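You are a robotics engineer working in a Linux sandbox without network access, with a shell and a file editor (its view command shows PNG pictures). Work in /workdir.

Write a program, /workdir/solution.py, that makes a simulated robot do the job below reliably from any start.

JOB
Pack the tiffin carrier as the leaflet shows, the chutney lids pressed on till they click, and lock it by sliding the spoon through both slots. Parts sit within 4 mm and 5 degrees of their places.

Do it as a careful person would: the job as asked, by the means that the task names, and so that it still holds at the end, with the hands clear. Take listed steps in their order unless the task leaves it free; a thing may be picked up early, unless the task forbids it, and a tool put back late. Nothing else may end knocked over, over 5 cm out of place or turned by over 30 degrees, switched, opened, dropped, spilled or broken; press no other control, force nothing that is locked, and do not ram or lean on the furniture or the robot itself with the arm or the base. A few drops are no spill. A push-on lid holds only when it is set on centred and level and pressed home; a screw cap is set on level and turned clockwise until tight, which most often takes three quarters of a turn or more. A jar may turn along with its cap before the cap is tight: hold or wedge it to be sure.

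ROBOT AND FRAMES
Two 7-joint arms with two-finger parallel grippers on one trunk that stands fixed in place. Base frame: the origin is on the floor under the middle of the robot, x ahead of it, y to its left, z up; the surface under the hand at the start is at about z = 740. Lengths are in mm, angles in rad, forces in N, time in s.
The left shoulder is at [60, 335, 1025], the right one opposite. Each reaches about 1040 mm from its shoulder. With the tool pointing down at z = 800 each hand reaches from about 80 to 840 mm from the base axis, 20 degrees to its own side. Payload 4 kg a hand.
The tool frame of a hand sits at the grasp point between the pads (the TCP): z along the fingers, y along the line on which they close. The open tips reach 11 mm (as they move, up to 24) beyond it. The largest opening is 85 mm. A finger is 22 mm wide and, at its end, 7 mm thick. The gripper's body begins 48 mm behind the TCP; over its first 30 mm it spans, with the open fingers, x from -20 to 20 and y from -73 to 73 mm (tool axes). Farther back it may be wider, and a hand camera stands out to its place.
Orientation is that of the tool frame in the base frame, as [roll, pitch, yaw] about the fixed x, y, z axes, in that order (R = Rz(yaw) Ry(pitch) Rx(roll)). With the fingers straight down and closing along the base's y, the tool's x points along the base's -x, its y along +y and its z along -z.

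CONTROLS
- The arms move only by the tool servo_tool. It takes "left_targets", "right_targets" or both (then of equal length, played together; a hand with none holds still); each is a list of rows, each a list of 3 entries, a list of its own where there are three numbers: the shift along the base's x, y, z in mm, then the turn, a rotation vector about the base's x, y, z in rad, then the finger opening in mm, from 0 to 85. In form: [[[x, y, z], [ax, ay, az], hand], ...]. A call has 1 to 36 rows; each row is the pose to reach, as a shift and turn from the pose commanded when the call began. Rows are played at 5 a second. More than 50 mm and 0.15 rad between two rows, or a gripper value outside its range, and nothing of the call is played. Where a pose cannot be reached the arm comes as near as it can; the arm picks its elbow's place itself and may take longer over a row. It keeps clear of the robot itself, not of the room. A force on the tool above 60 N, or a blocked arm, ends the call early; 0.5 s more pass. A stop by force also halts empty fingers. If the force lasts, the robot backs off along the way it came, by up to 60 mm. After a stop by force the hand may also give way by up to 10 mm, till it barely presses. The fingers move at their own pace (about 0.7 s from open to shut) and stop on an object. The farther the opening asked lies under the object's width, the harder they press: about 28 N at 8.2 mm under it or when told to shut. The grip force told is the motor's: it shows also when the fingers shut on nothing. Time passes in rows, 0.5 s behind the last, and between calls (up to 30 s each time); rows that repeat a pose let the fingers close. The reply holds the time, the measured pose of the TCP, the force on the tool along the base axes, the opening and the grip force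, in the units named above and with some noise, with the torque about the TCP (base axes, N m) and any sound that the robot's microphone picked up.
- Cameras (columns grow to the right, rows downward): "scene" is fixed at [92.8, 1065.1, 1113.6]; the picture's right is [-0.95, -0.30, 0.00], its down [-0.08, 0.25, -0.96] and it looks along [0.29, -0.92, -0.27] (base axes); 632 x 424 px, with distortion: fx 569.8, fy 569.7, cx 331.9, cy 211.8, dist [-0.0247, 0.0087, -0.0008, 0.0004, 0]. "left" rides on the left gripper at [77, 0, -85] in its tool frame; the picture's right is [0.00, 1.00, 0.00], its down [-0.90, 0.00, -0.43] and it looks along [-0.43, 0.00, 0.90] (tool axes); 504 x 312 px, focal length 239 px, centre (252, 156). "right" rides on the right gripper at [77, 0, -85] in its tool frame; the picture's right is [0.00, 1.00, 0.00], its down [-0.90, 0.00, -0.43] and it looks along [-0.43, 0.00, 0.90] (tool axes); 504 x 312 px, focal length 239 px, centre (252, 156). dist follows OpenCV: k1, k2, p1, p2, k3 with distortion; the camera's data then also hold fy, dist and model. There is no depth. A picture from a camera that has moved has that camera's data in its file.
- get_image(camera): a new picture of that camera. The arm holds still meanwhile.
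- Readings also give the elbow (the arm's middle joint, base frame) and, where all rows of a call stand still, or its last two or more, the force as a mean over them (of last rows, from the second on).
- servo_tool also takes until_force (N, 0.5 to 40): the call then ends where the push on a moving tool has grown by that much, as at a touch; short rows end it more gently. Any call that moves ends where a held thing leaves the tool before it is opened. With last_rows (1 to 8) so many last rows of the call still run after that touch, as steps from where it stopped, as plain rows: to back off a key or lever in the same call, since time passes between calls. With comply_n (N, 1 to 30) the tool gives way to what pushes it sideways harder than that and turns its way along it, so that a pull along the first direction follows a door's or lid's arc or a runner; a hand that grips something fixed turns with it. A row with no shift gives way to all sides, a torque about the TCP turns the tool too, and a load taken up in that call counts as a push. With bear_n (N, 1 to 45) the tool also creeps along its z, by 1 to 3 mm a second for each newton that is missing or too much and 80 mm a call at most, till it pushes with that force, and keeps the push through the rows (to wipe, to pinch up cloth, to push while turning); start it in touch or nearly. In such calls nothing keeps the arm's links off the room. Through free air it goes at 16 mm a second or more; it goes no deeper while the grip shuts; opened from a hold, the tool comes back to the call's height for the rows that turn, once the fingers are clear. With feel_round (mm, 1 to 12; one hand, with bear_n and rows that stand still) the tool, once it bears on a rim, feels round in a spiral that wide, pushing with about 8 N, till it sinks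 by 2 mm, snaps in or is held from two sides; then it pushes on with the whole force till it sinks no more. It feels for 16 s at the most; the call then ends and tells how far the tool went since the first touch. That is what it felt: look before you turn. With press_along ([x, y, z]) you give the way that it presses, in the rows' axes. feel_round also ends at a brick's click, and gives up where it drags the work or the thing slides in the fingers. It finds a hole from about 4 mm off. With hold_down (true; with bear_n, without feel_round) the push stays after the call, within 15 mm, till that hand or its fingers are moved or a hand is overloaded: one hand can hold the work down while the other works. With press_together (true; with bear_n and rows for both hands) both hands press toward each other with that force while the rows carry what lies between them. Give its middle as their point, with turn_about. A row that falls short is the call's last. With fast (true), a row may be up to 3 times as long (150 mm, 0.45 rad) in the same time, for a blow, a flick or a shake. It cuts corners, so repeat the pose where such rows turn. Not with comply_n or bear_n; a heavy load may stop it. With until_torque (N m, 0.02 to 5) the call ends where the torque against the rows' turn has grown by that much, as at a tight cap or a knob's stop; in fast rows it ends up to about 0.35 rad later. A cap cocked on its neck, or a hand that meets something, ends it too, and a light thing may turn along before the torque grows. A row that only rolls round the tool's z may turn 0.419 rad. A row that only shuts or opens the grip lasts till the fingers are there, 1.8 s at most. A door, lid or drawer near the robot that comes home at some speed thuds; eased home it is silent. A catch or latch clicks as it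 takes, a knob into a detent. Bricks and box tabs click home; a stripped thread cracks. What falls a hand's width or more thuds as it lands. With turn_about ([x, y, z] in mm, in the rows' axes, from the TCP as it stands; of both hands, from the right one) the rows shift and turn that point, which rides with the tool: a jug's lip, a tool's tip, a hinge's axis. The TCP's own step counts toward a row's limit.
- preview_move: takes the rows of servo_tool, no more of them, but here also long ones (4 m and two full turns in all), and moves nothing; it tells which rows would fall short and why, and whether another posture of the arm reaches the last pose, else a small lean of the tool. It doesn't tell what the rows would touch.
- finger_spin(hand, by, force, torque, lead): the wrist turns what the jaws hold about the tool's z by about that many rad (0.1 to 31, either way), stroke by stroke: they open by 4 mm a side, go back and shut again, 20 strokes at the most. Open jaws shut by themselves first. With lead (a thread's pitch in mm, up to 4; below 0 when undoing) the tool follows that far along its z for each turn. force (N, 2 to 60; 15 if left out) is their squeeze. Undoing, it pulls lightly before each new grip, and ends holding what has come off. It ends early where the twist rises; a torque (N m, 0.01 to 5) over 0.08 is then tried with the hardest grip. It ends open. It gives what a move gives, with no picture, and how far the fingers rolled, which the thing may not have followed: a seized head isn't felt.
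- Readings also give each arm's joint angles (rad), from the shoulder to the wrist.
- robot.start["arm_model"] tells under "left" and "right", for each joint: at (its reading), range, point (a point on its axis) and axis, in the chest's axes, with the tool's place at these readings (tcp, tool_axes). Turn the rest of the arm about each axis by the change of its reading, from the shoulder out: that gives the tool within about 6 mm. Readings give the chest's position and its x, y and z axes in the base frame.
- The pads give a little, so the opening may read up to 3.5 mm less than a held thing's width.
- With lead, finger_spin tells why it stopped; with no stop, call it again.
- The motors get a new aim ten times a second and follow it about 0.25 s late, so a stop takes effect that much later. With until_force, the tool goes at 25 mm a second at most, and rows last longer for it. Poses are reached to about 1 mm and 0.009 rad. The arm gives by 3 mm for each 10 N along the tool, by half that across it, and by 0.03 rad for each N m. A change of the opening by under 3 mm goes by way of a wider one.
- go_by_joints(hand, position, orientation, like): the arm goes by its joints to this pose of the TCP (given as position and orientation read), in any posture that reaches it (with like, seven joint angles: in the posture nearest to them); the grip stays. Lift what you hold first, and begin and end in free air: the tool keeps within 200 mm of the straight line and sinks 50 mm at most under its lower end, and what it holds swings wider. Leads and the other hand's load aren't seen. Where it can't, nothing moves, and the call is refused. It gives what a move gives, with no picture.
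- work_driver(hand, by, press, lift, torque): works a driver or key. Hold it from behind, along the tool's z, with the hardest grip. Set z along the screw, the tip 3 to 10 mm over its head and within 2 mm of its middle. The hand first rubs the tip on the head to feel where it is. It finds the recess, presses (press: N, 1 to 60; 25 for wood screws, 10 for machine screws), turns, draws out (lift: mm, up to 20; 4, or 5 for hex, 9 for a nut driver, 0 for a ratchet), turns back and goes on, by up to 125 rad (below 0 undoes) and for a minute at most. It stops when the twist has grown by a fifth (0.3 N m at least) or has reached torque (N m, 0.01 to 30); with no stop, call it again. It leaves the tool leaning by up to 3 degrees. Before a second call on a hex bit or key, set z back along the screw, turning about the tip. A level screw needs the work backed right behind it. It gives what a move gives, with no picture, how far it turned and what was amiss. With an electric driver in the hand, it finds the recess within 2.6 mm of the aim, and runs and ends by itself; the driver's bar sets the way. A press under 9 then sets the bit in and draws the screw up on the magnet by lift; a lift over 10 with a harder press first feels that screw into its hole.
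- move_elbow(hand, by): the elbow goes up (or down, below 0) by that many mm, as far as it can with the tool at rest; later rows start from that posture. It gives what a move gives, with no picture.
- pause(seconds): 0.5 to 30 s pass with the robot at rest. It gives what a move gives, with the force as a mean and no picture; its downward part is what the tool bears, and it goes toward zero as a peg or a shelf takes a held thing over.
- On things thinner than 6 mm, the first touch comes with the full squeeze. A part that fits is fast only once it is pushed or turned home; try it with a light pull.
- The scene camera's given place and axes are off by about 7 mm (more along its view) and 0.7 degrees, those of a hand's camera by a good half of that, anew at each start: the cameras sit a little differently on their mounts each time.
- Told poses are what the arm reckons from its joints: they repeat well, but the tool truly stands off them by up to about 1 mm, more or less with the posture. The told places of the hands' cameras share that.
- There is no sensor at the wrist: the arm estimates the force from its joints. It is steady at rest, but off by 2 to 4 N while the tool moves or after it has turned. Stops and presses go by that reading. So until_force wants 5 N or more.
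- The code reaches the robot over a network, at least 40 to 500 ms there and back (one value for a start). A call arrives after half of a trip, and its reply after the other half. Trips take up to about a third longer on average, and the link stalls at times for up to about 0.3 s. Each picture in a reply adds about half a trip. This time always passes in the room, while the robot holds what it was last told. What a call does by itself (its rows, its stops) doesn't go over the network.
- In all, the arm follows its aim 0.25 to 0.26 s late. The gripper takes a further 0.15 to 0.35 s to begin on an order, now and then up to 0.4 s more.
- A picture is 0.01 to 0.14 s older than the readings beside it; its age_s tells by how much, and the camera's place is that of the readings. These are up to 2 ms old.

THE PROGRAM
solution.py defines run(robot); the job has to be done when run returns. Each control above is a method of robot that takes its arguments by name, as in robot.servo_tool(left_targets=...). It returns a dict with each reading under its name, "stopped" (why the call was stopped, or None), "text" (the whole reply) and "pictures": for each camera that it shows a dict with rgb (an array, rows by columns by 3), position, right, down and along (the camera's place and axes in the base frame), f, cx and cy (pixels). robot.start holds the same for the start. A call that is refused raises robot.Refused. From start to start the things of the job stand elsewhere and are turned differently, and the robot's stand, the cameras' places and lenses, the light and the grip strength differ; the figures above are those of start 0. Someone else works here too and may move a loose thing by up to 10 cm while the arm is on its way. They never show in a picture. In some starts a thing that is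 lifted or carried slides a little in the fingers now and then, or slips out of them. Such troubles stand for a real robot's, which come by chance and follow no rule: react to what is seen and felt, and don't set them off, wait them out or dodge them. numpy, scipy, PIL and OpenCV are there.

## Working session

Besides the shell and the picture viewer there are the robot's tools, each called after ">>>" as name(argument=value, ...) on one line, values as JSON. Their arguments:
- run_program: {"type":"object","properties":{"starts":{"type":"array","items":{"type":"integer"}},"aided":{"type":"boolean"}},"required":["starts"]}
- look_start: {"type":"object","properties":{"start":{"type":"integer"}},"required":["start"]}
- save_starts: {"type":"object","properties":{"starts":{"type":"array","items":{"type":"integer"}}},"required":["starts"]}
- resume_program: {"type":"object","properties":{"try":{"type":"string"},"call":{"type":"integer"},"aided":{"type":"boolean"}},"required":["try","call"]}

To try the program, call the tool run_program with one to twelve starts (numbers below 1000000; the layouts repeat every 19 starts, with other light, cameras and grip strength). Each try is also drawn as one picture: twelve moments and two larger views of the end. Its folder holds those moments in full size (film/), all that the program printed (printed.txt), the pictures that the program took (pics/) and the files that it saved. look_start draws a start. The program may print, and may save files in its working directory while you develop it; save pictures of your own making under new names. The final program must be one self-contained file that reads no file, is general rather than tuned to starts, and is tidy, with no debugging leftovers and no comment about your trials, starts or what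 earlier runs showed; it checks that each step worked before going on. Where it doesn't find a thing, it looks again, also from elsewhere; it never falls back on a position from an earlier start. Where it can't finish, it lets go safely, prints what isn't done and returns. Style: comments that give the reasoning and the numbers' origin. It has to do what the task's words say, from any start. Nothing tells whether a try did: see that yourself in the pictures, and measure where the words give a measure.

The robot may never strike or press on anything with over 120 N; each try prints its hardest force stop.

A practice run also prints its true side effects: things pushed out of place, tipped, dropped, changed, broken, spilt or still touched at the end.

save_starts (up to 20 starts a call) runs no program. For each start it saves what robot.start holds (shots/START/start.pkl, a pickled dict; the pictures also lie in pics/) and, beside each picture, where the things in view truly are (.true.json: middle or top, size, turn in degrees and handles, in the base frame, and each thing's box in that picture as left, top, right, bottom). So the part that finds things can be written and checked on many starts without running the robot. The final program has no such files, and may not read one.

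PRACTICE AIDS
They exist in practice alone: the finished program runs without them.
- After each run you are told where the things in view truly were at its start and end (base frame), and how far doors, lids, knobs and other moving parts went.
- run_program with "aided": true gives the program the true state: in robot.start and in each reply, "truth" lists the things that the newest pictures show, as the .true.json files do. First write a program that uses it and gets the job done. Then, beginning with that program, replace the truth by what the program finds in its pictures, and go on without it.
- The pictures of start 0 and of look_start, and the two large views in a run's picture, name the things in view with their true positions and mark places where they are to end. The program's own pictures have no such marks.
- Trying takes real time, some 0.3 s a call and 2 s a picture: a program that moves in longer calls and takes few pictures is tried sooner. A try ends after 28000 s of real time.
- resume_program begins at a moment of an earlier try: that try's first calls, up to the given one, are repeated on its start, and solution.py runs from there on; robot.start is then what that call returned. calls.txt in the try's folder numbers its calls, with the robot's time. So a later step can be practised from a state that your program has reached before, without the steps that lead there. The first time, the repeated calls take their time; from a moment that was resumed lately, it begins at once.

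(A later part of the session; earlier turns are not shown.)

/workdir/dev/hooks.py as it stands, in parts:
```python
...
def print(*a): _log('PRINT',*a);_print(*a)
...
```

```bash
cd /workdir; sed -n 47,72p runs/021_start71/log.txt | grep -v "frame err" | cut -c1-170; echo; sed -n 411,475p runs/021_start4/log.txt | grep -vE "frame err|colouring" | cut -c1-170
```

```text
213s c99 look v022_l_look_from__look [594.2 -96.6 871. ] [165 -25   0] w 85.1 q3 -0.2
213s c99   sight pakoda 0.79 [ 626.4 -105.2  740. ] yaw -98.3 tilt 0.0 moved [ 0.4 -0.4  0. ] [0.  0.  2.3] err [ 1.4 -0.2  0. ] yaw 1.7 ttilt 0 dip 0.0
213s c99 INSPECTED pakoda err [ 1.4 -0.2  0. ] yaw 1.7 ttilt 0 dip 0.0
213s c99 PLAN pakoda left direct 24.4 [180 -22   0] goal [480.  181.4 764.2] [-9.1 -0.1 29.4] room 12.0 0.0s real 512
219s c101 ELBOW [ 0.4  1.1 -0.3  0.9 -0.2  1.1  1.3]
221s c102   grip 46.0 -> 45.9 0.0 F [0.6, 0.9, -0.8]
223s c105 look v023_l_hover__look [627.2 -96.1 819.3] [ 82 -22   0] w 45.9 q3 -0.3
223s c105   sight pakoda 0.76 [ 626.9 -104.8  740.1] yaw -96.8 tilt 0.0 moved [0.5 0.5 0. ] [-0.   0.   1.5] err [1.9 0.2 0.1] yaw 3.2 ttilt 0 dip 0.0
227s c106   feel_to left 0.7 [ 0.4 -0.4 -0.3] z 769.1 F [1.3, -0.6, 0.6]
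228s c107   grip 23.6 -> 27.7 9.9 F [1.5, -0.1, 0.7]
236s c112 look v024_l_check_load__look [474.5 188.4 999.7] [125 -23   0] w 27.7 q3 -0.2
236s c112   held pakoda 0.32 moved [-0.8 -0.4  0. ] err [ 0.7 -0.  -0.7] yaw 2.9 ttilt 1 dip -0.1
236s c112   sight red tin 0.19 [456.  217.4 746.1] yaw -86.0 tilt 0.0 moved [0.1 0.3 0.1] [-0. -0.  0.] err [1.  0.4 0.1] yaw 0.0 ttilt 0 dip -0.0
242s c116 look v025_l_check_load__look [474.6 189.5 843.8] [125 -22   0] w 27.7 q3 -0.3
242s c116   held pakoda 0.28 moved [ -0.    0.  -23.4] err [  2.    0.1 -23.8] yaw 2.9 ttilt 0 dip 0.0
242s c116   sight red tin 0.24 [456.4 217.7 746.9] yaw -85.9 tilt 0.0 moved [0.4 0.3 0.9] [-0.  0.  0.] err [1.4 0.7 0.9] yaw 0.1 ttilt 0 dip 0.0
247s c118   feel_to left 0.5 [ 0.1 -0.3  0.4] z 805.2 F [1.2, -0.7, 0.5]
248s c119   grip 34.7 -> 34.7 0.0 F [1.1, -0.5, 0.6]
258s c126 look v026_l_look_from__look [447.4 232.7 997.7] [120  -6   0] w 85.1 q3 -0.1
258s c126   sight red tin 0.51 [456.  217.6 746.2] yaw -85.9 tilt 0.0 moved [-0.4 -0.1  0.2] [-0. -0. -0.] err [1.  0.6 0.2] yaw 0.1 ttilt 0 dip -0.0
258s c126   sight pakoda 0.36 [488.8 183.5 752. ] yaw -56.4 tilt 0.0 moved [ 8.8  1.5 -0. ] [ 0.  -0.  -1.7] err [-1.2 -1.5 -2. ] yaw -4.4 ttilt 47 dip -0.0
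258s c126   colouring pakoda 0.3
258s c126 REL red tin [455.0, 217.0, 774.0] -86.0 0 (3.1,11.1 4d t47|3.7,8.1 1)

1291s c602 look v098_r_look_from__look [363.5  41.8 870.8] [165 -26   0] w 84.8 q3 -0.1
1291s c602   sight pakoda 0.57 [393.   32.9 740. ] yaw 24.2 tilt 0.0 moved [-2.1 -0.5 -0. ] [  0.   -0.  117.6] err [-2.  -2.1 -0. ] yaw -5.8 ttilt 141 dip -0.0
1300s c608 look v099_r_look_from__look [436.1 -23.  866.8] [149  18 -11] w 84.8 q3 -0.4
1300s c608 INSPECTED pakoda err [-0.1 -1.1 -0.4] yaw 2.5 ttilt 141 dip -38.0
1300s c608 RIGHT tilt 141 left 11.2 (array([60, 25,  0]), array([75, 25,  0]), array([340.2, -85.1, 755.6]), 0) 16
1329s c612 ELBOW [ 0.8  0.5 -0.4  1.5  0.6  1.5  0.8]
1331s c613   grip 38.8 -> 38.4 0.0 F [0.4, -1.9, -1.2]
1335s c616 look v100_l_hover__look [390.6  26.6 820. ] [60 25  0] w 38.4 q3 -0.3
1335s c616   sight pakoda 0.78 [396.8  33.9 751.7] yaw 45.0 tilt 0.0 moved [1.9 0.1 0.1] [-0.  -0.  -0.1] err [ 1.8 -1.1 11.7] yaw 15.0 ttilt 141 dip -0.0
1339s c617   feel_to left 0.2 [ 0.1 -0.1 -0.1] z 769.5 F [-0.2, 0.8, -0.9]
1340s c618   grip 25.5 -> 29.2 15.8 F [-0.2, 0.7, -0.7]
1353s c623   feel_to left 0.6 [0.2 0.3 0.5] z 773.9 F [-1.7, 1.3, -3.2]
1354s c624   grip 39.2 -> 39.3 0.0 F [-0.9, 1.1, -2.8]
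1356s c625 STOOD
1362s c628 ELBOW [ 0.4  0.5 -0.3  1.7 -0.3  1.   1.6]
1366s c632 look v101_l_look_from__look [357.6 -56.4 874.7] [ 60 -25   0] w 85.3 q3 -0.4
1366s c632   sight pakoda 0.72 [339.3 -86.1 744. ] yaw 38.4 tilt 0.0 moved [-1.3 -1.3 -0. ] [  0.    0.  -21.8] err [-0.7 -2.1 -0. ] yaw -4.6 ttilt 141 dip 0.0
1375s c638 look v102_l_look_from__look [ 283.6 -129.6  870.4] [ 59  18 -11] w 85.3 q3 0.1
1375s c638 INSPECTED pakoda err [ 0.6 -0.8 -0.1] yaw 2.2 ttilt 141 dip -37.5
1375s c638 RIGHT tilt 138 right 20.1 (array([-89,  45,   0]), array([-165,  -43,   21]), array([340.2, -85.1, 761.6]), -90) 12
1392s c641 ELBOW [ 0.2  0.2  0.9  1.5 -0.1  1.6  0.2]
1402s c644 ELBOW [ 0.8  0.7 -0.4  1.3  0.5  1.9  0.3]
1403s c645   grip 47.5 -> 48.1 0.0 F [0.0, -3.5, 1.4]
1407s c648 look v103_r_hover__look [340.7 -70.4 820.3] [-89  45   0] w 48.1 q3 -0.3
1407s c648   sight pakoda 0.57 [339.6 -84.1 755.9] yaw 72.0 tilt 0.0 moved [-1.   0.7  0. ] [ 0.   0.  -3.6] err [-0.4 -0.1 11.9] yaw 29.0 ttilt 141 dip 0.0
1411s c649   feel_to left 0.5 [-0.   0.5  0. ] z 770.4 F [-0.3, -1.0, 0.6]
1412s c650   grip 26.5 -> 30.4 20.9 F [-0.7, -1.8, 0.7]
1426s c655   feel_to left 0.5 [ 0.4 -0.   0.3] z 776.3 F [-0.5, 0.0, -0.6]
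1428s c656   grip 40.4 -> 39.9 0.0 F [-0.5, 0.5, -0.4]
1430s c657 STOOD
1439s c663 look v104_r_look_from__look [323.7 -56.2 874.3] [120 -25   0] w 85.3 q3 0.3
1439s c663   sight pakoda 0.47 [330.  -86.5 744. ] yaw -88.7 tilt 0.0 moved [-10.6  -1.4   0. ] [ -0.    0.  -42.9] err [4.  0.5 0. ] yaw 53.3 ttilt 0 dip 0.0
1439s c663 INSPECTED pakoda err [4.  0.5 0. ] yaw 53.3 ttilt 0 dip 0.0
1439s c663 PLAN pakoda left direct 14.2 [0 0 0] goal [378.3 117.7 760. ] [ 0.  -0.2 31.2] room 12.0 0.0s real 2754
1447s c666 ELBOW [ 0.3  0.2  1.   1.5 -0.2  1.6  0.2]
1456s c669   grip 46.0 -> 46.4 0.0 F [-1.1, 4.0, -1.6]
1459s c672 look v105_l_hover__look [329.7 -86.4 825.1] [-89   0   0] w 46.4 q3 -0.1
1459s c672   sight pakoda 0.56 [327.8 -88.8 744. ] yaw -94.1 tilt 0.0 moved [-2.2 -2.3  0. ] [ 0.  -0.  -5.4] err [ 1.8 -1.8  0. ] yaw 47.9 ttilt 0 dip -0.0
1463s c673   feel_to left 0.3 [ 0.3  0.1 -0.2] z 775.0 F [2.1, -1.6, -3.0]
1465s c674   grip 24.5 -> 29.2 21.6 F [2.7, -1.0, -2.6]
1474s c679 look v106_l_check_load__look [ 378.7  120.5 1001.3] [177   0   0] w 29.2 q3 -0.4
1474s c679   held pakoda 0.25 moved [0.8 0.2 0. ] err [ 0.9  0.5 -0.9] yaw 49.7 ttilt 3 dip 0.0
1474s c679   sight red tin 0.54 [425.1 112.6 745.2] yaw -86.2 tilt 0.0 moved [ 3.8 -4.4 -0.8] [0.  0.  4.7] err [ 1.1 -0.4 -0.8] yaw -0.2 ttilt 0 dip 0.0
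1480s c683 look v107_l_check_load__look [382.7 112.7 841.5] [-179    0    0] w 29.2 q3 -0.3
1480s c683   held pakoda 0.28 moved [-0.   0.  -0.1] err [ 0.2 -0.2 -0.7] yaw 49.3 ttilt 2 dip 0.3
1480s c683   sight red tin 0.52 [425.2 112.9 746.2] yaw -86.2 tilt 0.0 moved [0.1 0.3 0.2] [-0. -0. -0.] err [ 1.2 -0.1  0.2] yaw -0.2 ttilt 0 dip -0.0
1485s c685   feel_to left 1.1 [ 0.9 -0.4  0.5] z 791.6 F [0.8, -0.2, 1.4]
1487s c686   grip 36.2 -> 35.9 0.0 F [0.0, -1.0, 1.5]
1497s c693 look v108_l_look_from__look [407.1 112.9 997. ] [180  -6   0] w 85.3 q3 -0.3
1497s c693   sight red tin 0.60 [425.2 112.8 744.6] yaw -86.3 tilt 0.0 moved [-0.  -0.1 -1.4] [-0.  0. -0.] err [ 1.2 -0.2 -1.4] yaw -0.3 ttilt 0 dip 0.0
1497s c693   sight pakoda 0.73 [450.7  76.8 752. ] yaw -52.6 tilt 0.0 moved [ 1.7 -0.2  0. ] [0.  0.  2.5] err [ 1.7 -1.2  0. ] yaw 2.4 ttilt 0 dip 0.0
1497s c693   sight pakoda 0.73 [442.7 151.3 752. ] yaw 63.5 tilt 0.0 moved [-1.5 -0.1  0. ] [ 0.  -0.  -1.4] err [ 0.7 -0.7  0. ] yaw -0.5 ttilt 0 dip -0.0
1497s c693   sight pakoda 0.71 [400.8 149.1 752. ] yaw 128.1 tilt 0.0 moved [-0.4  0.5 -0. ] [ 0.  -0.   3.3] err [ 0.8 -0.9 -0. ] yaw 4.1 ttilt 0 dip -0.0
1497s c693   sight pakoda 0.70 [411.5  71.5 752. ] yaw -115.9 tilt 0.0 moved [ 5.4 -2.7 -0. ] [ 0.   0.  -0.7] err [ 1.5 -1.5 -0. ] yaw 4.1 ttilt 0 dip 0.0
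1497s c693   sight pakoda 0.56 [471.4 115.2 752. ] yaw 1.0 tilt 0.0 moved [ 3.3 -0.4 -0. ] [ 0.   0.  -0.7] err [ 1.4 -0.8 -0. ] yaw -2.0 ttilt 0 dip 0.0
1497s c693   sight pakoda 0.64 [384.  111.5 752. ] yaw 179.1 tilt 0.0 moved [1.8 1.5 0. ] [ 0.   0.  -1.9] err [ 2.  -0.5  0. ] yaw 45.1 ttilt 0 dip 0.0
```

```bash
cd /workdir; cat src/j_plan.py; cat src/g_colour.py
```

```text
# ---------------------------------------------------------------- planning

HOVER = 50.0  # the last look is taken this far above a grip or a place

# `take` is the hand's pose in the part's axes, `goal` the part's pose where it is let go.
Plan = namedtuple("Plan", "cost arm grip take goal")
NO_PLAN = Plan(np.inf, None, None, None, None)


def crowding(arm, hand, width, obstacles, lift):
    """The cost of a hand pose: 0 with room to spare, infinite if blocked or out of reach."""
    if not (arm.reaches(hand) and arm.reaches(hand + lift * Z)):
        return np.inf
    room = clearance(hand, width + 5, obstacles)
    stretched = not arm.reaches(hand.at_height(TABLE + UPRIGHT_TOP + HOVER))  # it could not pass over the frame here
    return 24 / room - 2 + 10 * stretched if room > 0.8 else np.inf


def nearby(points, p):
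    return points[apart(points, p) < 120 + 0.9 * (points[:, 2] - TABLE)]


def lift_at(p, obstacles):
    """How far the hand has to rise from a point to get away."""
    return max(obstacles[apart(obstacles, p) < 120, 2].max(initial=0) + 30 - p[2], HOVER + 20)


def ways_to_take(arm, part, pose, grip, obstacles):
    """(cost, hand pose in the part's axes) for each way to apply a grip."""
    floor = TABLE if pose.p[2] + part.bottom < TRAY - 2 else TRAY
    if lowest(pose @ grip.hand, grip.width) < floor:
        return [(np.inf, grip.hand)]
    changes = [failed.hand.inv @ grip.hand for failed in part.failed_grips]
    distrust = sum(12 * np.exp(-np.linalg.norm(turn_vector(change.R)) / 0.3 - abs(change.p[2]) / 3)
                   for change in changes)
    takes = [spin @ grip.hand for spin in part.spins]
    return [(distrust + crowding(arm, pose @ take, grip.width, obstacles, HOVER + 20), take) for take in takes]


def ways_to_put(arm, part, grips, places, obstacles, finger_floor=0.0):
    """For each grip that serves: its cost, the grip, and its (cost, part pose) choices.

    The fingers stay above `finger_floor`; the part drops what is then left of the way.
    """
    obstacles, found = nearby(obstacles, places[0].p), []
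    lift = lift_at(places[0].p, obstacles)
    for grip in grips:
        if found and grip.cost > min(entry[0] for entry in found) + 12:
            break
        drop = max(0, finger_floor - lowest(places[0] @ grip.hand, grip.width))
        goals = [place @ spin + drop * Z for place in places for spin in part.spins]
        goals = [(crowding(arm, goal @ grip.hand, grip.width, obstacles, lift), goal) for goal in goals]
        goals = [(grip.cost + cost + drop ** 2 / 8, goal) for cost, goal in goals if cost < np.inf]
        if goals:
            found.append((min(cost for cost, _ in goals), grip, goals))
    return sorted(found, key=lambda entry: entry[0])


def plan_transfer(arm, part, pose, puts, obstacles):
    """The cheapest way for one arm to take the part at `pose` to one of `puts`."""
    obstacles = nearby(obstacles, pose.p)
    best = NO_PLAN
    for least, grip, goals in puts:
        if least >= best.cost:
            break
        takes = [(cost, take, arm.winding(pose @ take))
                 for cost, take in ways_to_take(arm, part, pose, grip, obstacles) if least + cost < best.cost]
        for put_cost, goal in goals if takes else ():
            winding = arm.winding(goal @ grip.hand)
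            for take_cost, take, first_winding in takes:
                cost = take_cost + put_cost + 0.3 * abs(winding - first_winding)
                if cost < best.cost and not arm.passes(pose @ take + 100 * Z, goal @ grip.hand + 100 * Z):
                    cost += 20
                if cost < best.cost:
                    best = Plan(cost, arm, grip, take, goal @ grip.hand @ take.inv)
    return best


def best_transfer(part, pose, puts, obstacles):
    return min((plan_transfer(arm, part, pose, puts[arm], obstacles) for arm in puts), key=lambda plan: plan.cost)


def plan_drag(arms, part, shift, twist, obstacles):
    """The easiest way to set the shut fingers on top of a part and move it along. Friction alone
    barely does that, so the tips' leading edge goes behind its crest, or they lean the way they go."""
    points, obstacles = part.pose @ part.surface, nearby(obstacles, part.pose.p)
    height, ahead = points[:, 2].max(), unit(shift)
    crest = np.array([*points[points[:, 2] > height - 3.5, :2].mean(0), height])
    goal, plans = Pose(part.pose.p + shift, turn(Z * twist) @ part.pose.R), [NO_PLAN]
    lift = lift_at(crest, obstacles)
    for yaw, pitch, x, y in itertools.product(angles(180, 20)[1:], angles(20, 5), (-1, 0, 1), (-1, 0, 1)):
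        back, facing_ahead = (5.5, unit(np.array([x, y, 0]))) if x or y else (0, 3 * Z)
        hand = hand_pose(crest - back * ahead, yaw, pitch) @ Pose((-11 * x, -7.5 * y, -tip_reach(0)))
        purchase = hand.R @ facing_ahead @ ahead
        if purchase < 0.5 or lowest(hand, 0) < height - 4.5:  # the dividers' tops are 9 below the crest
            continue
        grip = Grip(lean_cost(pitch, 0) + 40 * abs(1 - purchase) + 4 * (not back), part.pose.inv @ hand, 0)
        for arm in arms:
            cost = sum(crowding(arm, pose, -4, obstacles, lift) for pose in (hand, goal @ grip.hand))
            cost += 0.3 * abs(arm.winding(hand) - arm.winding(arm.pose)) + apart(arm.pose.p, crest) / 200
            plans.append(Plan(cost + grip.cost, arm, grip, grip.hand, goal))
    return min(plans, key=lambda plan: plan.cost)


def plan_drag_toward(arms, part, point, twist, obstacles):
    """A drag straight to a point or, where the hand has no room for that, at an angle."""
    for veer in (0, 0.6, -0.6, 0.9, -0.9):
        shift = turn(Z * veer) @ (point - part.pose.p) * [1, 1, 0] * np.cos(veer)
        plan = plan_drag(arms, part, shift, twist, obstacles)
        if plan.cost < 45:
            break
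    return plan


def way_out(bench, part):
    """The short straight shift that gives a hemmed-in part the most room, never toward the table's
    edge. It is zero if no shift is worth its length."""
    def worth(shift):
        gaps = [apart(obstacles, p + share * shift).min() - part.radius for share in np.linspace(0, 1, 9)]
        return gaps[-1] - apart(shift, 0) / 5 - 10 * max(0, min(gaps[0], 2) - min(gaps))

    p, obstacles = part.pose.p, bench.obstacles(part)
    shifts = [way * level(angle) for way in (0, 8, 14, 20, 28) for angle in angles(180, 15)]
    return max((shift for shift in shifts if bench.on_brink(p + shift) <= bench.on_brink(p)), key=worth)


def room_to_take(bench, part, plan):
    if plan.cost == np.inf:
        return 0.0
    return clearance(part.pose @ plan.take, plan.grip.width + 5, bench.obstacles(part))


def free_spots(bench, part, count=4):
    """Roomy places on the white tray, which lies between the arms."""
    spots = bench.trays[WHITE_TRAY] @ [(x, y, 4) for x in range(-90, 91, 10) for y in range(-100, 101, 10)]
    obstacles = bench.obstacles(part)
    room = np.array([apart(obstacles, spot).min() for spot in spots])
    for _ in range(count):
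        spot = spots[room.argmax()]
        if room.max() > part.radius + 8:
            yield np.array([*spot[:2], TRAY - part.bottom])
        room[apart(spots, spot) < 45] = 0


def plan_righting(bench, arms, pakoda):
    """A transfer that tips a toppled pakoda toward upright as far as the hand can lean, a quarter
    turn at most, and takes it to a free spot. Returns the stand-in to take, and the plan."""
    up, obstacles, choices = pakoda.pose.R[:, 2], bench.obstacles(pakoda), []
    axes = Pose.flat(pakoda.pose @ PAKODA_MIDDLE, heading(up))
    for short, spot in itertools.product((0, 0.3, 1), free_spots(bench, pakoda, 2)):
        swing = min(np.arccos(up[2]), np.pi / 2) * (1 - short)
        lump = make_toppled(pakoda, axes, swing)
        height = -(Pose.flat(0 * Z, 0, -swing) @ lump.surface)[:, 2].min()
        places = [Pose.flat(spot + height * Z, yaw, -swing) for yaw in angles(180, 30)[1:]]
        puts = {arm: ways_to_put(arm, lump, easy_grips(arm, lump, obstacles), places, obstacles, TRAY + 2)
                for arm in arms}
        plan = best_transfer(lump, axes, puts, obstacles)
        choices.append((plan.cost + 40 * short, lump, plan))
    return min(choices, key=lambda choice: choice[0])[1:]


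def easy_grips(arm, part, obstacles, count=20):
    obstacles = nearby(obstacles, part.pose.p)
    costs = [grip.cost + min(cost for cost, _ in ways_to_take(arm, part, part.pose, grip, obstacles))
             for grip in part.grips]
    return [part.grips[k] for k in sorted(np.argsort(costs)[:count]) if costs[k] < np.inf]


def plan_move(bench, part, puts):
    """The next transfer of a part: straight to its place if one arm can do that with ease,
    else to a free spot from where it can be gripped anew."""
    obstacles = bench.obstacles(part)
    best = best_transfer(part, part.pose, puts, obstacles)
    direct, detour = True, 6.0
    easiest = min((put[0][0] for put in puts.values() if put), default=np.inf)
    if best.cost > easiest + detour and part.tint:
        total = best.cost
        grips = {arm: easy_grips(arm, part, obstacles) for arm in puts}
        yaws = [0] if part.turns == ROUND else angles(180, 45)[1:]
        for spot, yaw in itertools.product(free_spots(bench, part), yaws):
            pose = Pose.flat(spot, yaw)
            aside = {arm: ways_to_put(arm, part, grips[arm], [pose], obstacles) for arm in puts}
            plan = best_transfer(part, part.pose, aside, obstacles)
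            if plan.cost + detour + easiest < total - 0.5:
                cost = plan.cost + detour + best_transfer(part, pose, puts, obstacles).cost
                if cost < total:
                    best, total, direct = plan, cost, False
    return best, direct


# ---------------------------------------------------------------- the coloured parts

TINTS = {"pakoda": (0.42, 0.5), "egg": (0.31, 0.17), "red": (0.75, -0.05), "green": (-0.54, 0.32)}
POT_RADIUS, POT_HEIGHT, CAP_RADIUS, CAP_HEIGHT, CAP_SEAT = 22.4, 32.0, 26.0, 10.0, 24.5
EGG_DIPS = (2 * DEG, 20 * DEG)  # the slopes at which an egg comes to rest
# All pakodas have the same lumps; this hull was fitted to their outlines from all sides.
PAKODA_LUMPS = np.array([
    (11.2, 2.6, 0), (12.5, -2.6, 0.2), (0, 9.1, 0.3), (-12.5, -6.1, 0.4), (-1.4, -11.2, 0.4), (7.4, 7.3, 0.4),
    (11.2, -7.1, 0.6), (-5, 8.4, 0.7), (-13.4, -0.5, 0.7), (-10.2, -10.5, 1.5), (14.4, -1.8, 3.1), (13, 4.6, 3.4),
    (-11.9, 6.5, 3.7), (-4.9, -13.2, 4), (-5.7, 11.5, 4.7), (6.9, -14, 5), (-16.1, 1.9, 5.9), (-13.1, -8.3, 6.1),
    (9.7, -13.5, 6.7), (12.9, -10.3, 7.1), (6.9, -14.7, 7.6), (5.5, 13.9, 7.7), (9, 12.6, 8.9), (-11.6, 9.8, 9.2),
    (-4.1, 13.8, 9.4), (-16, -0.1, 10), (-8.6, -12.1, 10), (15.9, 3, 10.4), (6.5, 14.2, 10.8), (16, -5, 11.7),
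    (11, -12.3, 11.9), (-13.8, 6.9, 12.3), (-1.3, -13.7, 12.3), (-13, -6, 13.2), (-14.5, -1.9, 14.1),
    (9.6, 10.3, 14.2), (-5.3, 12.5, 14.6), (15.3, 2.4, 14.9), (-10.1, 8.8, 16), (1.8, 12.6, 16.1),
    (-12.8, 3.4, 16.3), (-2.8, -9.5, 19), (3.7, -10, 19.5), (8.1, -6.4, 19.6), (6.2, 4.3, 20.5), (-4.3, 4.8, 21.7),
    (-5.7, -2.4, 22.2), (-3.6, -0.3, 23.6)])
PAKODA_MIDDLE = 12 * Z


def lathe(*profile):
    """Points on a round thing, given (radius, z) pairs."""
    return np.concatenate([ring(radius, z)[:, 0] for radius, z in profile])


def pakoda_surface(steps):
    """Points on the hull's faces, so many steps to an edge."""
    shares = np.array([(a, b, steps - a - b) for a in range(steps + 1) for b in range(steps + 1 - a)]) / steps
    return np.unique((shares @ PAKODA_LUMPS[ConvexHull(PAKODA_LUMPS).simplices]).reshape(-1, 3).round(3), axis=0)


def pakoda_outline(view, middle):
    """The planes through the camera that touch a pakoda, one every 5 degrees: their normals
    and their distances from its supposed middle."""
    ray, radii = middle - view.camera.p, np.arange(6, 25, 0.2)
    outward = np.array([level(angle)[:2] for angle in angles(180, 5)[1:]]) @ np.linalg.svd(ray[None])[2][1:]
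    pixels = view.project(middle + outward[:, None] * radii[:, None])
    tint = sample(view.tinted(TINTS["pakoda"]).rgb[..., 0], pixels, cv2.INTER_CUBIC)
    shade = np.sqrt(sample(view.rgb, pixels, cv2.INTER_CUBIC).clip(0) + 8)
    # Its edge is where the tint fades and the contrast peaks, in step with the neighbouring rays.
    fading = np.maximum(-gaussian_filter1d(tint, 4, axis=1, order=1), 0)
    edge = fading * np.linalg.norm(gaussian_filter1d(shade, 1.5, axis=1, order=1), axis=2)
    edge /= edge.max(1, keepdims=True) + 1e-9
    edge = np.prod([gaussian_filter(edge, blur, mode=("wrap", "nearest")) for blur in ((0.7, 1), (3, 8))], axis=0)
    reach = (outward * radii[edge.argmax(1), None] @ outward.T).max(0)
    normals = unit(outward - ray * reach[:, None] / (ray @ ray))
    return normals, -normals @ ray


def best_fits(outlines, turns, count=1):
    """Those of the turns that best bring the hull onto the outlines, and the least mean gap."""
    gaps = np.fft.rfft([[reach - (normals @ R @ PAKODA_LUMPS.T).max(1) for normals, reach in outlines] for R in turns])
    gaps[..., :2] = 0  # these harmonics stand for its distance and its place
    misfits = abs(np.fft.irfft(gaps)).mean((1, 2))
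    return turns[np.argsort(misfits)[:count]], misfits.min()


def toppling(views, middle, margin):
    """How a pakoda is turned if it has toppled; None unless that fits better than upright by this factor."""
    outlines = [pakoda_outline(view, middle) for view in views]
    upright_misfit = best_fits(outlines, turn(angles(180, 1)[:, None] * Z))[1]
    if upright_misfit < 0.22:  # no more than the outline's own scatter
        return None
    random = np.random.default_rng(0)
    turns = Rotation.from_quat(random.normal(size=(12000, 4))).as_matrix()
    for count, spread in ((30, 0.07), (10, 0.03)):
        nearly = best_fits(outlines, turns, count)[0]
        turns = (turn(random.normal(0, spread, (100, 3))) @ nearly[:, None]).reshape(-1, 3, 3)
    (best,), misfit = best_fits(outlines, turns)
    return best if misfit < upright_misfit / margin and is_toppled(Pose(R=best)) else None


def is_toppled(pose):
    return pose.R[2, 2] < np.cos(30 * DEG)


def egg_surface():
    """Its origin is its middle, x runs to its pointed end."""
    along, around = np.meshgrid(np.linspace(0, np.pi, 25), np.linspace(0, 2 * np.pi, 24, endpoint=False))
    radius = 21 * np.sin(along) * (1 - 0.08 * np.cos(along))
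    return np.dstack([27.4 * np.cos(along), radius * np.cos(around), radius * np.sin(around)]).reshape(-1, 3)


def find_patches(views, tint, z, smallest, largest):
    """Middles of the patches of a tint, seen on a level plane, whose radius lies in this range."""
    places = np.dstack(np.meshgrid(np.arange(120, 860, 2), np.arange(-620, 760, 2), z)).astype(float)
    amount = sum(sample(view.tinted(tint).rgb[..., 0] * view.clear, view.project(places)) for view in views)
    count = sum(view.sees(places).astype(int) for view in views)
    mask = (amount > 50 * np.maximum(count, 1)).astype(np.uint8)
    outlines, family = cv2.findContours(mask, cv2.RETR_CCOMP, cv2.CHAIN_APPROX_SIMPLE)
    for k, outline in enumerate(outlines):  # a highlight makes a hole
        if family[0, k, 3] >= 0 and cv2.contourArea(outline) < 500:
            cv2.drawContours(mask, outlines, k, 1, -1)
    radius = 2 * cv2.GaussianBlur(cv2.distanceTransform(mask, cv2.DIST_L2, 5), (0, 0), 1)
    peaks = (radius == cv2.dilate(radius, np.ones((19, 19)))) & (radius > smallest) & (radius < largest)
    return places[peaks]
```

```bash
cd /workdir; cat src/i_bench.py; grep -nE "^[A-Z_, ]+ = " src/f_steel.py
```

```text
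# ---------------------------------------------------------------- what stands where

WHITE_TRAY, RED_TRAY = (138, 148), (154, 174)  # half sizes
TO_THE_RIGHT = -np.pi / 2
CELL = 5.0  # of the height map


class Bench:
    """The things on the table, as last seen."""

    def __init__(self):
        self.frame, self.cover, self.spoon = make_frame(), make_cover(), make_spoon()
        self.tins = {colour: make_tin(colour) for colour in DIVIDERS}
        self.pakodas = [copy.copy(pakoda) for pakoda in [make_pakoda()] * 6]
        self.eggs = [copy.copy(egg) for egg in [make_egg()] * 2]
        self.pots = {colour: make_pot(colour) for colour in ("green", "red")}
        self.caps = {colour: make_cap(colour) for colour in self.pots}
        self.loose = [*self.tins.values(), self.cover, self.spoon, *self.pakodas, *self.eggs,
                      *self.pots.values(), *self.caps.values()]
        self.packed = [self.frame]
        self.top = self.frame  # the uppermost steel part in the frame
        self.trays = {}
        self.fixed = np.zeros((0, 3))

    def obstacles(self, without):
        """Points on all things but one. The spoon's grips are made to fit beside its rests."""
        points = [part.pose @ part.surface for part in self.loose + self.packed if part.pose and part is not without]
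        if self.trays and without is not self.spoon:
            points.append(self.trays[WHITE_TRAY] @ spoon_rests()[:, 0])
        return np.concatenate([self.fixed] + points)

    def floor(self, p):
        on_tray = any((abs(pose.inv @ p)[:2] < size).all() for size, pose in self.trays.items())
        return TRAY if on_tray else TABLE

    def on_brink(self, p):
        """How far a point lies into the last 30 mm before the table's near or right edge.
        These run at least 188 and 305 mm from the white tray's middle."""
        return max(0, *(30 - (self.trays[WHITE_TRAY].inv @ p)[:2] - (188, 305)))

    def resting(self, part, pose):
        return Pose.flat([*pose.p[:2], self.floor(pose.p) - part.bottom], pose.yaw)

    def over_dividers(self, hand, opening):
        """A hand pose, raised so far that the fingers clear the dividers of the uppermost tin."""
        return hand + max(0, self.top.pose.p[2] + self.top.finger_floor - lowest(hand, opening)) * Z

    def heights(self, without, berth=0, more=None):
        """A function that tells how high all things but one stand within 20 mm of given points.
        The frame counts as a pillar of radius `berth`."""
        def cells(points):
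            return tuple(np.clip((points[:, :2] + [200, 900]) / CELL, 0, [259, 379]).astype(int).T)

        points = self.obstacles(without) if more is None else np.concatenate([self.obstacles(without), more])
        if berth and self.frame.pose:
            pillar = lathe(*[(radius, UPRIGHT_TOP) for radius in range(10, berth, 20)])
            points = np.concatenate([points, self.frame.pose @ pillar])
        grid = np.full((260, 380), TRAY + TIN_HEIGHT)  # as high as a tin, should one have been moved
        np.maximum.at(grid, cells(points), points[:, 2])
        grid = cv2.dilate(grid, np.ones((9, 9)))
        return lambda points: grid[cells(points)]

    def note_trays(self, views):
        for size in (WHITE_TRAY, RED_TRAY):
            rim = tray_rim(*size)
            edges = np.concatenate([rim, egg_cradles()]) if size == WHITE_TRAY else rim
            surface = np.concatenate([edges, tray_rim(*np.add(size, 2)), tray_rim(*np.add(size, -2))])[:, 0]
            tray = Part("tray", surface, 1, model=lambda eye: edges[::5])
            guesses = [Pose.flat(p + TABLE * Z, yaw) for yaw in angles(4, 4)
                       for p in find_anywhere(views, Pose.flat(TABLE * Z, yaw) @ rim, 3)
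                       if size == WHITE_TRAY or apart(p, self.trays[WHITE_TRAY].p) > 250]
            self.trays[size] = max((tray.sight(views, guess, 6, 2 * DEG) for guess in guesses), key=score_of)[0]
            self.fixed = np.concatenate([self.fixed, self.trays[size] @ tray.surface])

    def note_leaflet(self, views, sheet):
        """The sheet is 460 wide, and stands where the views agree on what its plane shows."""
        pitch = 4
        flats = [flatten(view, sheet, pitch) for view in views]
        agreement = sum((a * b * m * n)[:60].sum(0) for (a, m), (b, n) in itertools.combinations(flats, 2))
        agreement = np.minimum(agreement / np.percentile(agreement, 70), 1)
        first = np.convolve(agreement, np.ones(460 // pitch), "valid").argmax()
        cells = np.dstack(np.meshgrid(np.arange(first - 6, first + 460 // pitch + 6, 2), np.arange(0, 78, 2)))
        self.fixed = np.concatenate([self.fixed, sheet_points(sheet, cells, pitch).reshape(-1, 3)])

    def note_all(self, views):
        self.note_steel(views)
        self.note_coloured(views)
        if self.spoon in self.loose:
            self.note_spoon(views)

    def note_steel(self, views):
        """Find the frame with what is packed in it, and the tins and lid that are still loose."""
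        def sightings(part, z):
            radius, height = rims.get(part, (RIM_RADIUS, RIM_Z))
            places = find_anywhere(views, ring(radius, z + height), 6)
            return [part.sight(views, Pose(p + z * Z), 4, np.pi) for p in places]

        def with_marks(part, model, found):
            """The rims look alike, so what sets a part apart counts once more."""
            return [(pose, score and score + search_edges(part.shown_in(views, pose), model, pose, 2, 1)[1])
                    for pose, score in found]

        rims = {self.frame: (FRAME_RADIUS, FRAME_FLOOR), self.cover: (TIN_RADIUS, COVER_TOP)}
        rise = self.top.pose.p[2] - TABLE if self.top.pose else 0
        stacks = sightings(self.top, TABLE + rise)
        if self.top.pose:
            stacks.append(self.top.sight(views, self.top.pose, 4, 0.05))
        pose, score = max(with_marks(self.top, lambda eye: self.bare_uprights(eye) - rise * Z, stacks), key=score_of)
        if score < 2 * self.top.least_score:
            raise Trouble("the frame is not to be seen")
        self.shift_stack(pose)
        marks = {tin: fittings_model(colour) for colour, tin in self.tins.items()}
        marks[self.cover] = lambda eye: ring(KNOB_RADIUS, KNOB_TOP)
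        found = {part: [(pose, score * (apart(pose.p, self.frame.pose.p) > 120))
                        for pose, score in with_marks(part, model, sightings(part, TRAY))]
                 for part, model in marks.items() if part in self.loose}
        choices = [choice for choice in itertools.product(*found.values())
                   if all(apart(a.p, b.p) > 100 for (a, _), (b, _) in itertools.combinations(choice, 2))]
        for part, (pose, _) in zip(found, max(choices, key=lambda choice: sum(map(score_of, choice)), default=())):
            part.pose = facing(self.resting(part, pose), TO_THE_RIGHT)

    def bare_uprights(self, eye):
        covered = 12 if self.top is self.frame else self.top.pose.p[2] - TABLE + self.top.top
        return upright_edges(eye, min(covered, 172))

    def note_spoon(self, views):
        """The spoon lies on its rests, unless it shows clearly better somewhere else."""
        def from_bowl(eye):
            return spoon_model(eye + BOWL_X * X) - BOWL_X * X

        spoon = self.spoon
        on_rests = self.trays[WHITE_TRAY] @ Pose.flat((113, 0, REST_TOP + BAR_HALF_HEIGHT), TO_THE_RIGHT)
        pose, score = spoon.sight(views, on_rests, 4, 2 * DEG)
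        found = [(pose, score + 0.1)]
        for yaw in angles(180, 20)[1:]:
            bowl = Pose.flat((TRAY + BOWL_DEPTH) * Z, yaw)
            for p in find_anywhere(views, bowl @ bowl_rim(), 3):
                shown = spoon.shown_in(views, bowl @ Pose(-BOWL_X * X) + p)
                if shown:
                    guess = search_edges(shown, from_bowl, bowl + p, 2, 2, angles(14, 1))[0] @ Pose(-BOWL_X * X)
                    found.append(spoon.sight(views, self.resting(spoon, guess), 2, 0.0))
        spoon.pose = max(found, key=score_of)[0]

    def sightings(self, part, views, z):
        """Everything in the views that could be this coloured part standing at about this height."""
        found = []
        middle = z + (part.top - part.bottom) / 2
        for p in find_patches(views, part.tint, middle, 0.45 * part.radius, 1.3 * part.radius):
            pose, score = part.sight(views, Pose([*p[:2], z - part.bottom]), 8, np.pi, rise=2)
            inside = pose @ ring(0.55 * part.radius, 0.75 * part.top)[:, 0]
            seen = np.concatenate([sample(view.chroma, view.project(inside))[view.sees(inside)] for view in views])
            if score > 0.4 and len(seen):
                seen = seen[np.argsort(np.linalg.norm(seen, axis=1))[len(seen) // 2:]].mean(0)
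                if min([*TINTS.values(), (0.08, 0.04)], key=lambda tint: apart(seen, tint)) == part.tint:
                    found.append((pose, score))
        return found

    def note_coloured(self, views):
        """Give each loose coloured part the best sighting that no other part explains better."""
        parts = [part for part in self.loose if part.tint]
        found = [(score, name, pose) for name, part in {part.name: part for part in parts}.items()
                 for pose, score in self.sightings(part, views, TABLE + 2)
                 if apart(pose.p, self.frame.pose.p) > TIN_RADIUS + 10]
        for part in parts:
            part.pose = None
        for score, name, pose in sorted(found, key=lambda entry: -entry[0]):
            waiting = [part for part in parts if part.name == name and not part.pose]
            if waiting and all(apart(part.pose.p, pose.p) > 22 for part in parts if part.pose):
                waiting[0].pose = self.resting(waiting[0], pose)

    def note_packed(self, part):
        self.loose.remove(part)
        self.packed.append(part)

    def note_lost(self, part):
        self.packed.remove(part)
        self.loose.append(part)
        part.pose = None

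    def shift_stack(self, pose):
        """The uppermost steel part was seen at this pose; all that is packed went with it."""
        pose = Pose.flat([*pose.p[:2], self.top.pose.p[2] if self.top.pose else TABLE], pose.yaw)
        if self.top.pose:
            pose = facing(pose, self.top.pose.yaw)
            shift = pose @ self.top.pose.inv
            for part in self.packed:
                part.pose = shift @ part.pose
        else:  # the frame's x, the leaflet's right, is where the spoon goes in
            pose = facing(pose, heading(RIGHT_SHOULDER - pose.p))
        self.top.pose = pose

    def note_stack(self, view, span=8):
        """Bring the frame and its contents up to date from a close view. Returns how much higher
        they show than they are, as the arm's reckoning of its own height is a little off."""
        pose, score = self.top.sight([view], self.top.pose, span, span / 100, rise=1)
        edges = pose @ self.top.model(pose.inv @ view.camera.p)[:, 0]
        if score < 0.23 * max(view.sees(edges).mean(), 0.3):  # the hand and its load hide a part of them
            raise Trouble("the frame is not where it was")
        self.shift_stack(pose)
        if self.top is not self.frame:
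            slack = [0.5, 0.5, 0.01, 1e-4, 1e-4, 0.007]
            self.frame.pose = fit_edges([view], self.bare_uprights, self.frame.pose, slack)
        return pose.p[2] - self.top.pose.p[2]


def facing(pose, yaw):
    """Of a pose and its twin half a turn away, the one that is nearer to this yaw."""
    return pose @ Pose.flat((0, 0, 0), np.pi * (abs(wrap(pose.yaw - yaw)) > np.pi / 2))


4:TIN_RADIUS, TIN_HEIGHT, TIN_FLOOR, DIVIDER_TOP, LUG_TOP = 68.0, 56.0, 6.0, 20.5, 49.0
5:RIM_RADIUS, RIM_Z = 67.0, 55.0  # a tin's rim as it is seen
6:TIN_BORE = 64.0  # as the fingers feel it
7:FRAME_RADIUS, FRAME_FLOOR, STACK_PITCH = 72.5, 6.0, 52.0
8:KNOB_RADIUS, KNOB_TOP, COVER_TOP = 17.5, 22.0, 6.0
9:UPRIGHT_IN, UPRIGHT_OUT, UPRIGHT_HALF, UPRIGHT_TOP = 70.0, 73.0, 13.0, 210.0
10:SLOT_Z, SLOT_HALF_WIDTH, SLOT_HALF_HEIGHT = 189.5, 8.0, 3.75
11:SPOON_TIP, BAR_HALF_WIDTH, BAR_HALF_HEIGHT = -112.5, 5.5, 1.5
12:BOWL_X, BOWL_LENGTH, BOWL_WIDTH, BOWL_DEPTH = 89.5, 46.0, 32.0, 6.5
13:TRAY, REST_TOP = TABLE + 4.0, 18.0
15:DIVIDERS = {  # end points, from above
```

```bash
cd /workdir; cat dev/resume.py dev/x8.py dev/st.py dev/build.sh; python - <<'E'
import glob,re,numpy as np,collections
for name in ('pakoda','egg','pot ','pot lid'):
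    out=[]
    n=0
    for f in sorted(glob.glob('runs/0[012]*/log.txt')):
        for l in open(f):
            m=re.search(r'held (.*?) (\S+) moved \[(.*?)\] err \[(.*?)\]',l)
            if m and (name in m[1]+' ') and not(name=='pot ' and 'lid' in m[1]):
                mv=np.array(m[3].split(),float);e=np.array(m[4].split(),float);n+=1
                if abs(mv[2])>3 or abs(e[2])>4: out.append((f.split('/')[1],l.split()[1],float(m[2]),mv[2],e[2]))
    print(name,n,len(out)); print(' '.join(f'{a}:{b}:{c}:{d}:{e}' for a,b,c,d,e in out[-22:]))
E
```

```text
# usage: resume.py view.pkl extra.py...   builds solution.py with that look's state embedded as _D
import sys,pickle,base64,zlib,subprocess
d=pickle.load(open(sys.argv[1],'rb'))['state']
open('/workdir/tmp/state.py','w').write("import base64 as _b64, zlib as _zl\n_D=_pk.loads(_zl.decompress(_b64.b64decode(%r)))\n_S['calls']=_D['calls']\n"%base64.b64encode(zlib.compress(pickle.dumps(d))))
subprocess.run(['/workdir/dev/build.sh','/workdir/tmp/state.py',*sys.argv[2:]])
print('call',d['calls'])
def _tr(name,p):
    t=min([t for t in _S['truth'] if _NM[name] in t['name']],key=lambda t:apart(p,t['centre']));return np.array([*t['centre'],t['yaw'],t['tilt']])
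def _quick(P,berths,rng):
    B=P.bench;v=P.hands.look_into(B.top,*((-20,8),(0,-3),(20,8),(0,22))[rng.integers(4)]);B.note_stack(v)
    for b in berths: b.part.pose=Pose.flat(b.part.pose.p,_tr('pakoda',b.part.pose.p)[3]*DEG)
    P.take_stock(berths,v)
    for b in berths: p=b.part;p.pose=fit_edges([v],p.model,p.pose,[2,2,.2,.001,.001,.001],(1.5,1.5))
def _trials(P,berths):
    H,B=P.hands,P.bench;rng=np.random.default_rng(int(_S['t']*10));skin=pakoda_surface(8)
    G={e:sorted([lump_pinch(skin,e,s+k,p,0,a,(k/.2)**2+(a/5)**2) for s in(0,np.pi) for k in angles(20,5) for p in angles(30,7.5) for a in(-4,0,4) if a*p>0 or a==p==0],key=lambda g:g.cost) for e in(19.5,17.5)}
    _quick(P,berths,rng)
    while _S['t']<1450:
        b=berths[rng.integers(len(berths))];part=b.part;place=B.top.pose@b.place;kind=rng.choice(['E','V','W','P'])
        off=wrap(part.pose.yaw-place.yaw);tw=(-np.sign(off) if abs(off)>.1 else rng.choice([-1,1]))*(rng.uniform(4,10) if rng.random()<.7 else 25)*DEG
        goal=Pose.flat(place.p+2*level(rng.uniform(0,7)),part.pose.yaw+tw);t0=_tr('pakoda',part.pose.p);e0=B.top.pose.inv@part.pose
        if kind=='E': plan=plan_drag_toward(H.arms,part,goal,B.obstacles(part))
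        else:
            B.top.finger_floor=FINGER_FLOOR-1;plan=best_transfer(part,part.pose,P.ways_in(part,G[19.5 if kind=='V' else 17.5],B.top.pose.inv@goal),B.obstacles(part));B.top.finger_floor=FINGER_FLOOR
        if plan.cost==np.inf: _log('NOPLAN',kind,berths.index(b));continue
        sh=plan.goal.p-part.pose.p;dy=wrap(plan.goal.yaw-part.pose.yaw)/DEG
        if kind=='E': H.nudge(part,plan)
        else:
            q=B.top.pose.inv@plan.goal.at_height(part.pose.p[2]);w=plan.grip.width;B.note_stack(H.hover(plan,part.pose,w+4*(kind=='P')),4);s,e=part.pose@plan.take,B.top.pose@q@plan.take;a=H.arm
            if kind!='P': H.drag(s,e)
            else: a.feel_to(s);a.set_grip(w-3);a.move(e@s.inv@a.pose,15);H.let_go(5)
        _quick(P,berths,rng);t1=_tr('pakoda',part.pose.p);e1=B.top.pose.inv@part.pose
        _log('TRIAL',kind,berths.index(b),_ypr(plan.take),round(plan.cost),plan.grip.width,'want',(sh@place.R)[:2],round(dy),'true',((t1-t0)[:3]@place.R)[:2],round(wrap(t1[3]-t0[3],360)),t1[4],'seen',((e1.p-e0.p)@b.place.R)[:2])
_steps0=Packer.steps
def _steps(self):
    S=_steps0(self);bs=[S[1][2][k] for k in(0,1,4)];return [S[0],('fill',self.fill,bs),('trials',_trials,self,bs)]
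Packer.steps=_steps
Packer.true_up=lambda s,b:False
_clear0=Hands.get_clear
def _clear(self):
    if _S['t']>1500: raise RuntimeError('time')
    _clear0(self)
Hands.get_clear=_clear
exec(open('/workdir/dev/lib.py').read())
class _R:
    Refused=RuntimeError
    start={s+k:v for s in('left','right') for k,v in {'_position':np.zeros(3),'_orientation':np.zeros(3),'_grip_width':85,'_gripper_force':0,'_joint angles':np.zeros(7)}.items()}
_h=open('/workdir/dev/hooks.py').read();exec(_h[_h.index('def _parts'):_h.index('_init0=')]);exec(_h[_h.index('def _ypr'):_h.index('_NM=')])
def at(run,n):
    v=load(glob.glob(f'/workdir/runs/{run}/v{n:03d}*')[0]);P=Packer(_R());_restore(P,v.d['state']);return P,P.bench,v
#!/bin/bash
# usage: build.sh [extra dev files]
cd /workdir; cat src/[a-y]_*.py dev/hooks.py "$@" > solution.py; python -m pyflakes solution.py 2>/dev/null; python -c "compile(open('solution.py').read(),'s','exec')"
pakoda 585 55
017_start17:c564:0.38:-1.5:-11.5 017_start58:c293:0.34:-20.2:-20.5 017_start58:c297:0.42:-0.0:-19.7 017_start60:c168:0.38:-20.3:-20.6 017_start60:c301:0.4:-20.4:-21.2 019_start6:c115:0.39:-23.5:-23.3 019_start6:c119:0.37:-0.0:-24.2 019_start8:c154:0.29:-19.3:-18.7 019_start8:c158:0.32:-4.5:-23.2 021_start5:c370:0.31:-20.4:-19.8 021_start5:c374:0.36:0.0:-20.1 021_start71:c116:0.28:-23.4:-23.8 021_start71:c234:0.3:3.2:2.6 021_start76:c113:0.47:-24.2:-24.6 021_start76:c117:0.45:-14.6:-34.1 021_start9:c233:0.3:-26.5:-26.0 021_start9:c237:0.3:0.0:-26.3 021_start91:c311:0.34:-20.6:-20.3 021_start91:c315:0.36:-0.3:-21.4 021_start92:c158:0.36:-23.9:-23.8 021_start92:c255:0.44:-25.3:-24.8 021_start92:c259:0.5:0.0:-25.1
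egg 148 2
011_start8:c233:0.16:0.0:4.1 011_start8:c237:0.15:-0.0:4.6
pot  125 2
015_start52:c510:0.59:-5.9:-0.5 021_start5:c987:0.51:-3.2:-0.9
pot lid 8 0
```

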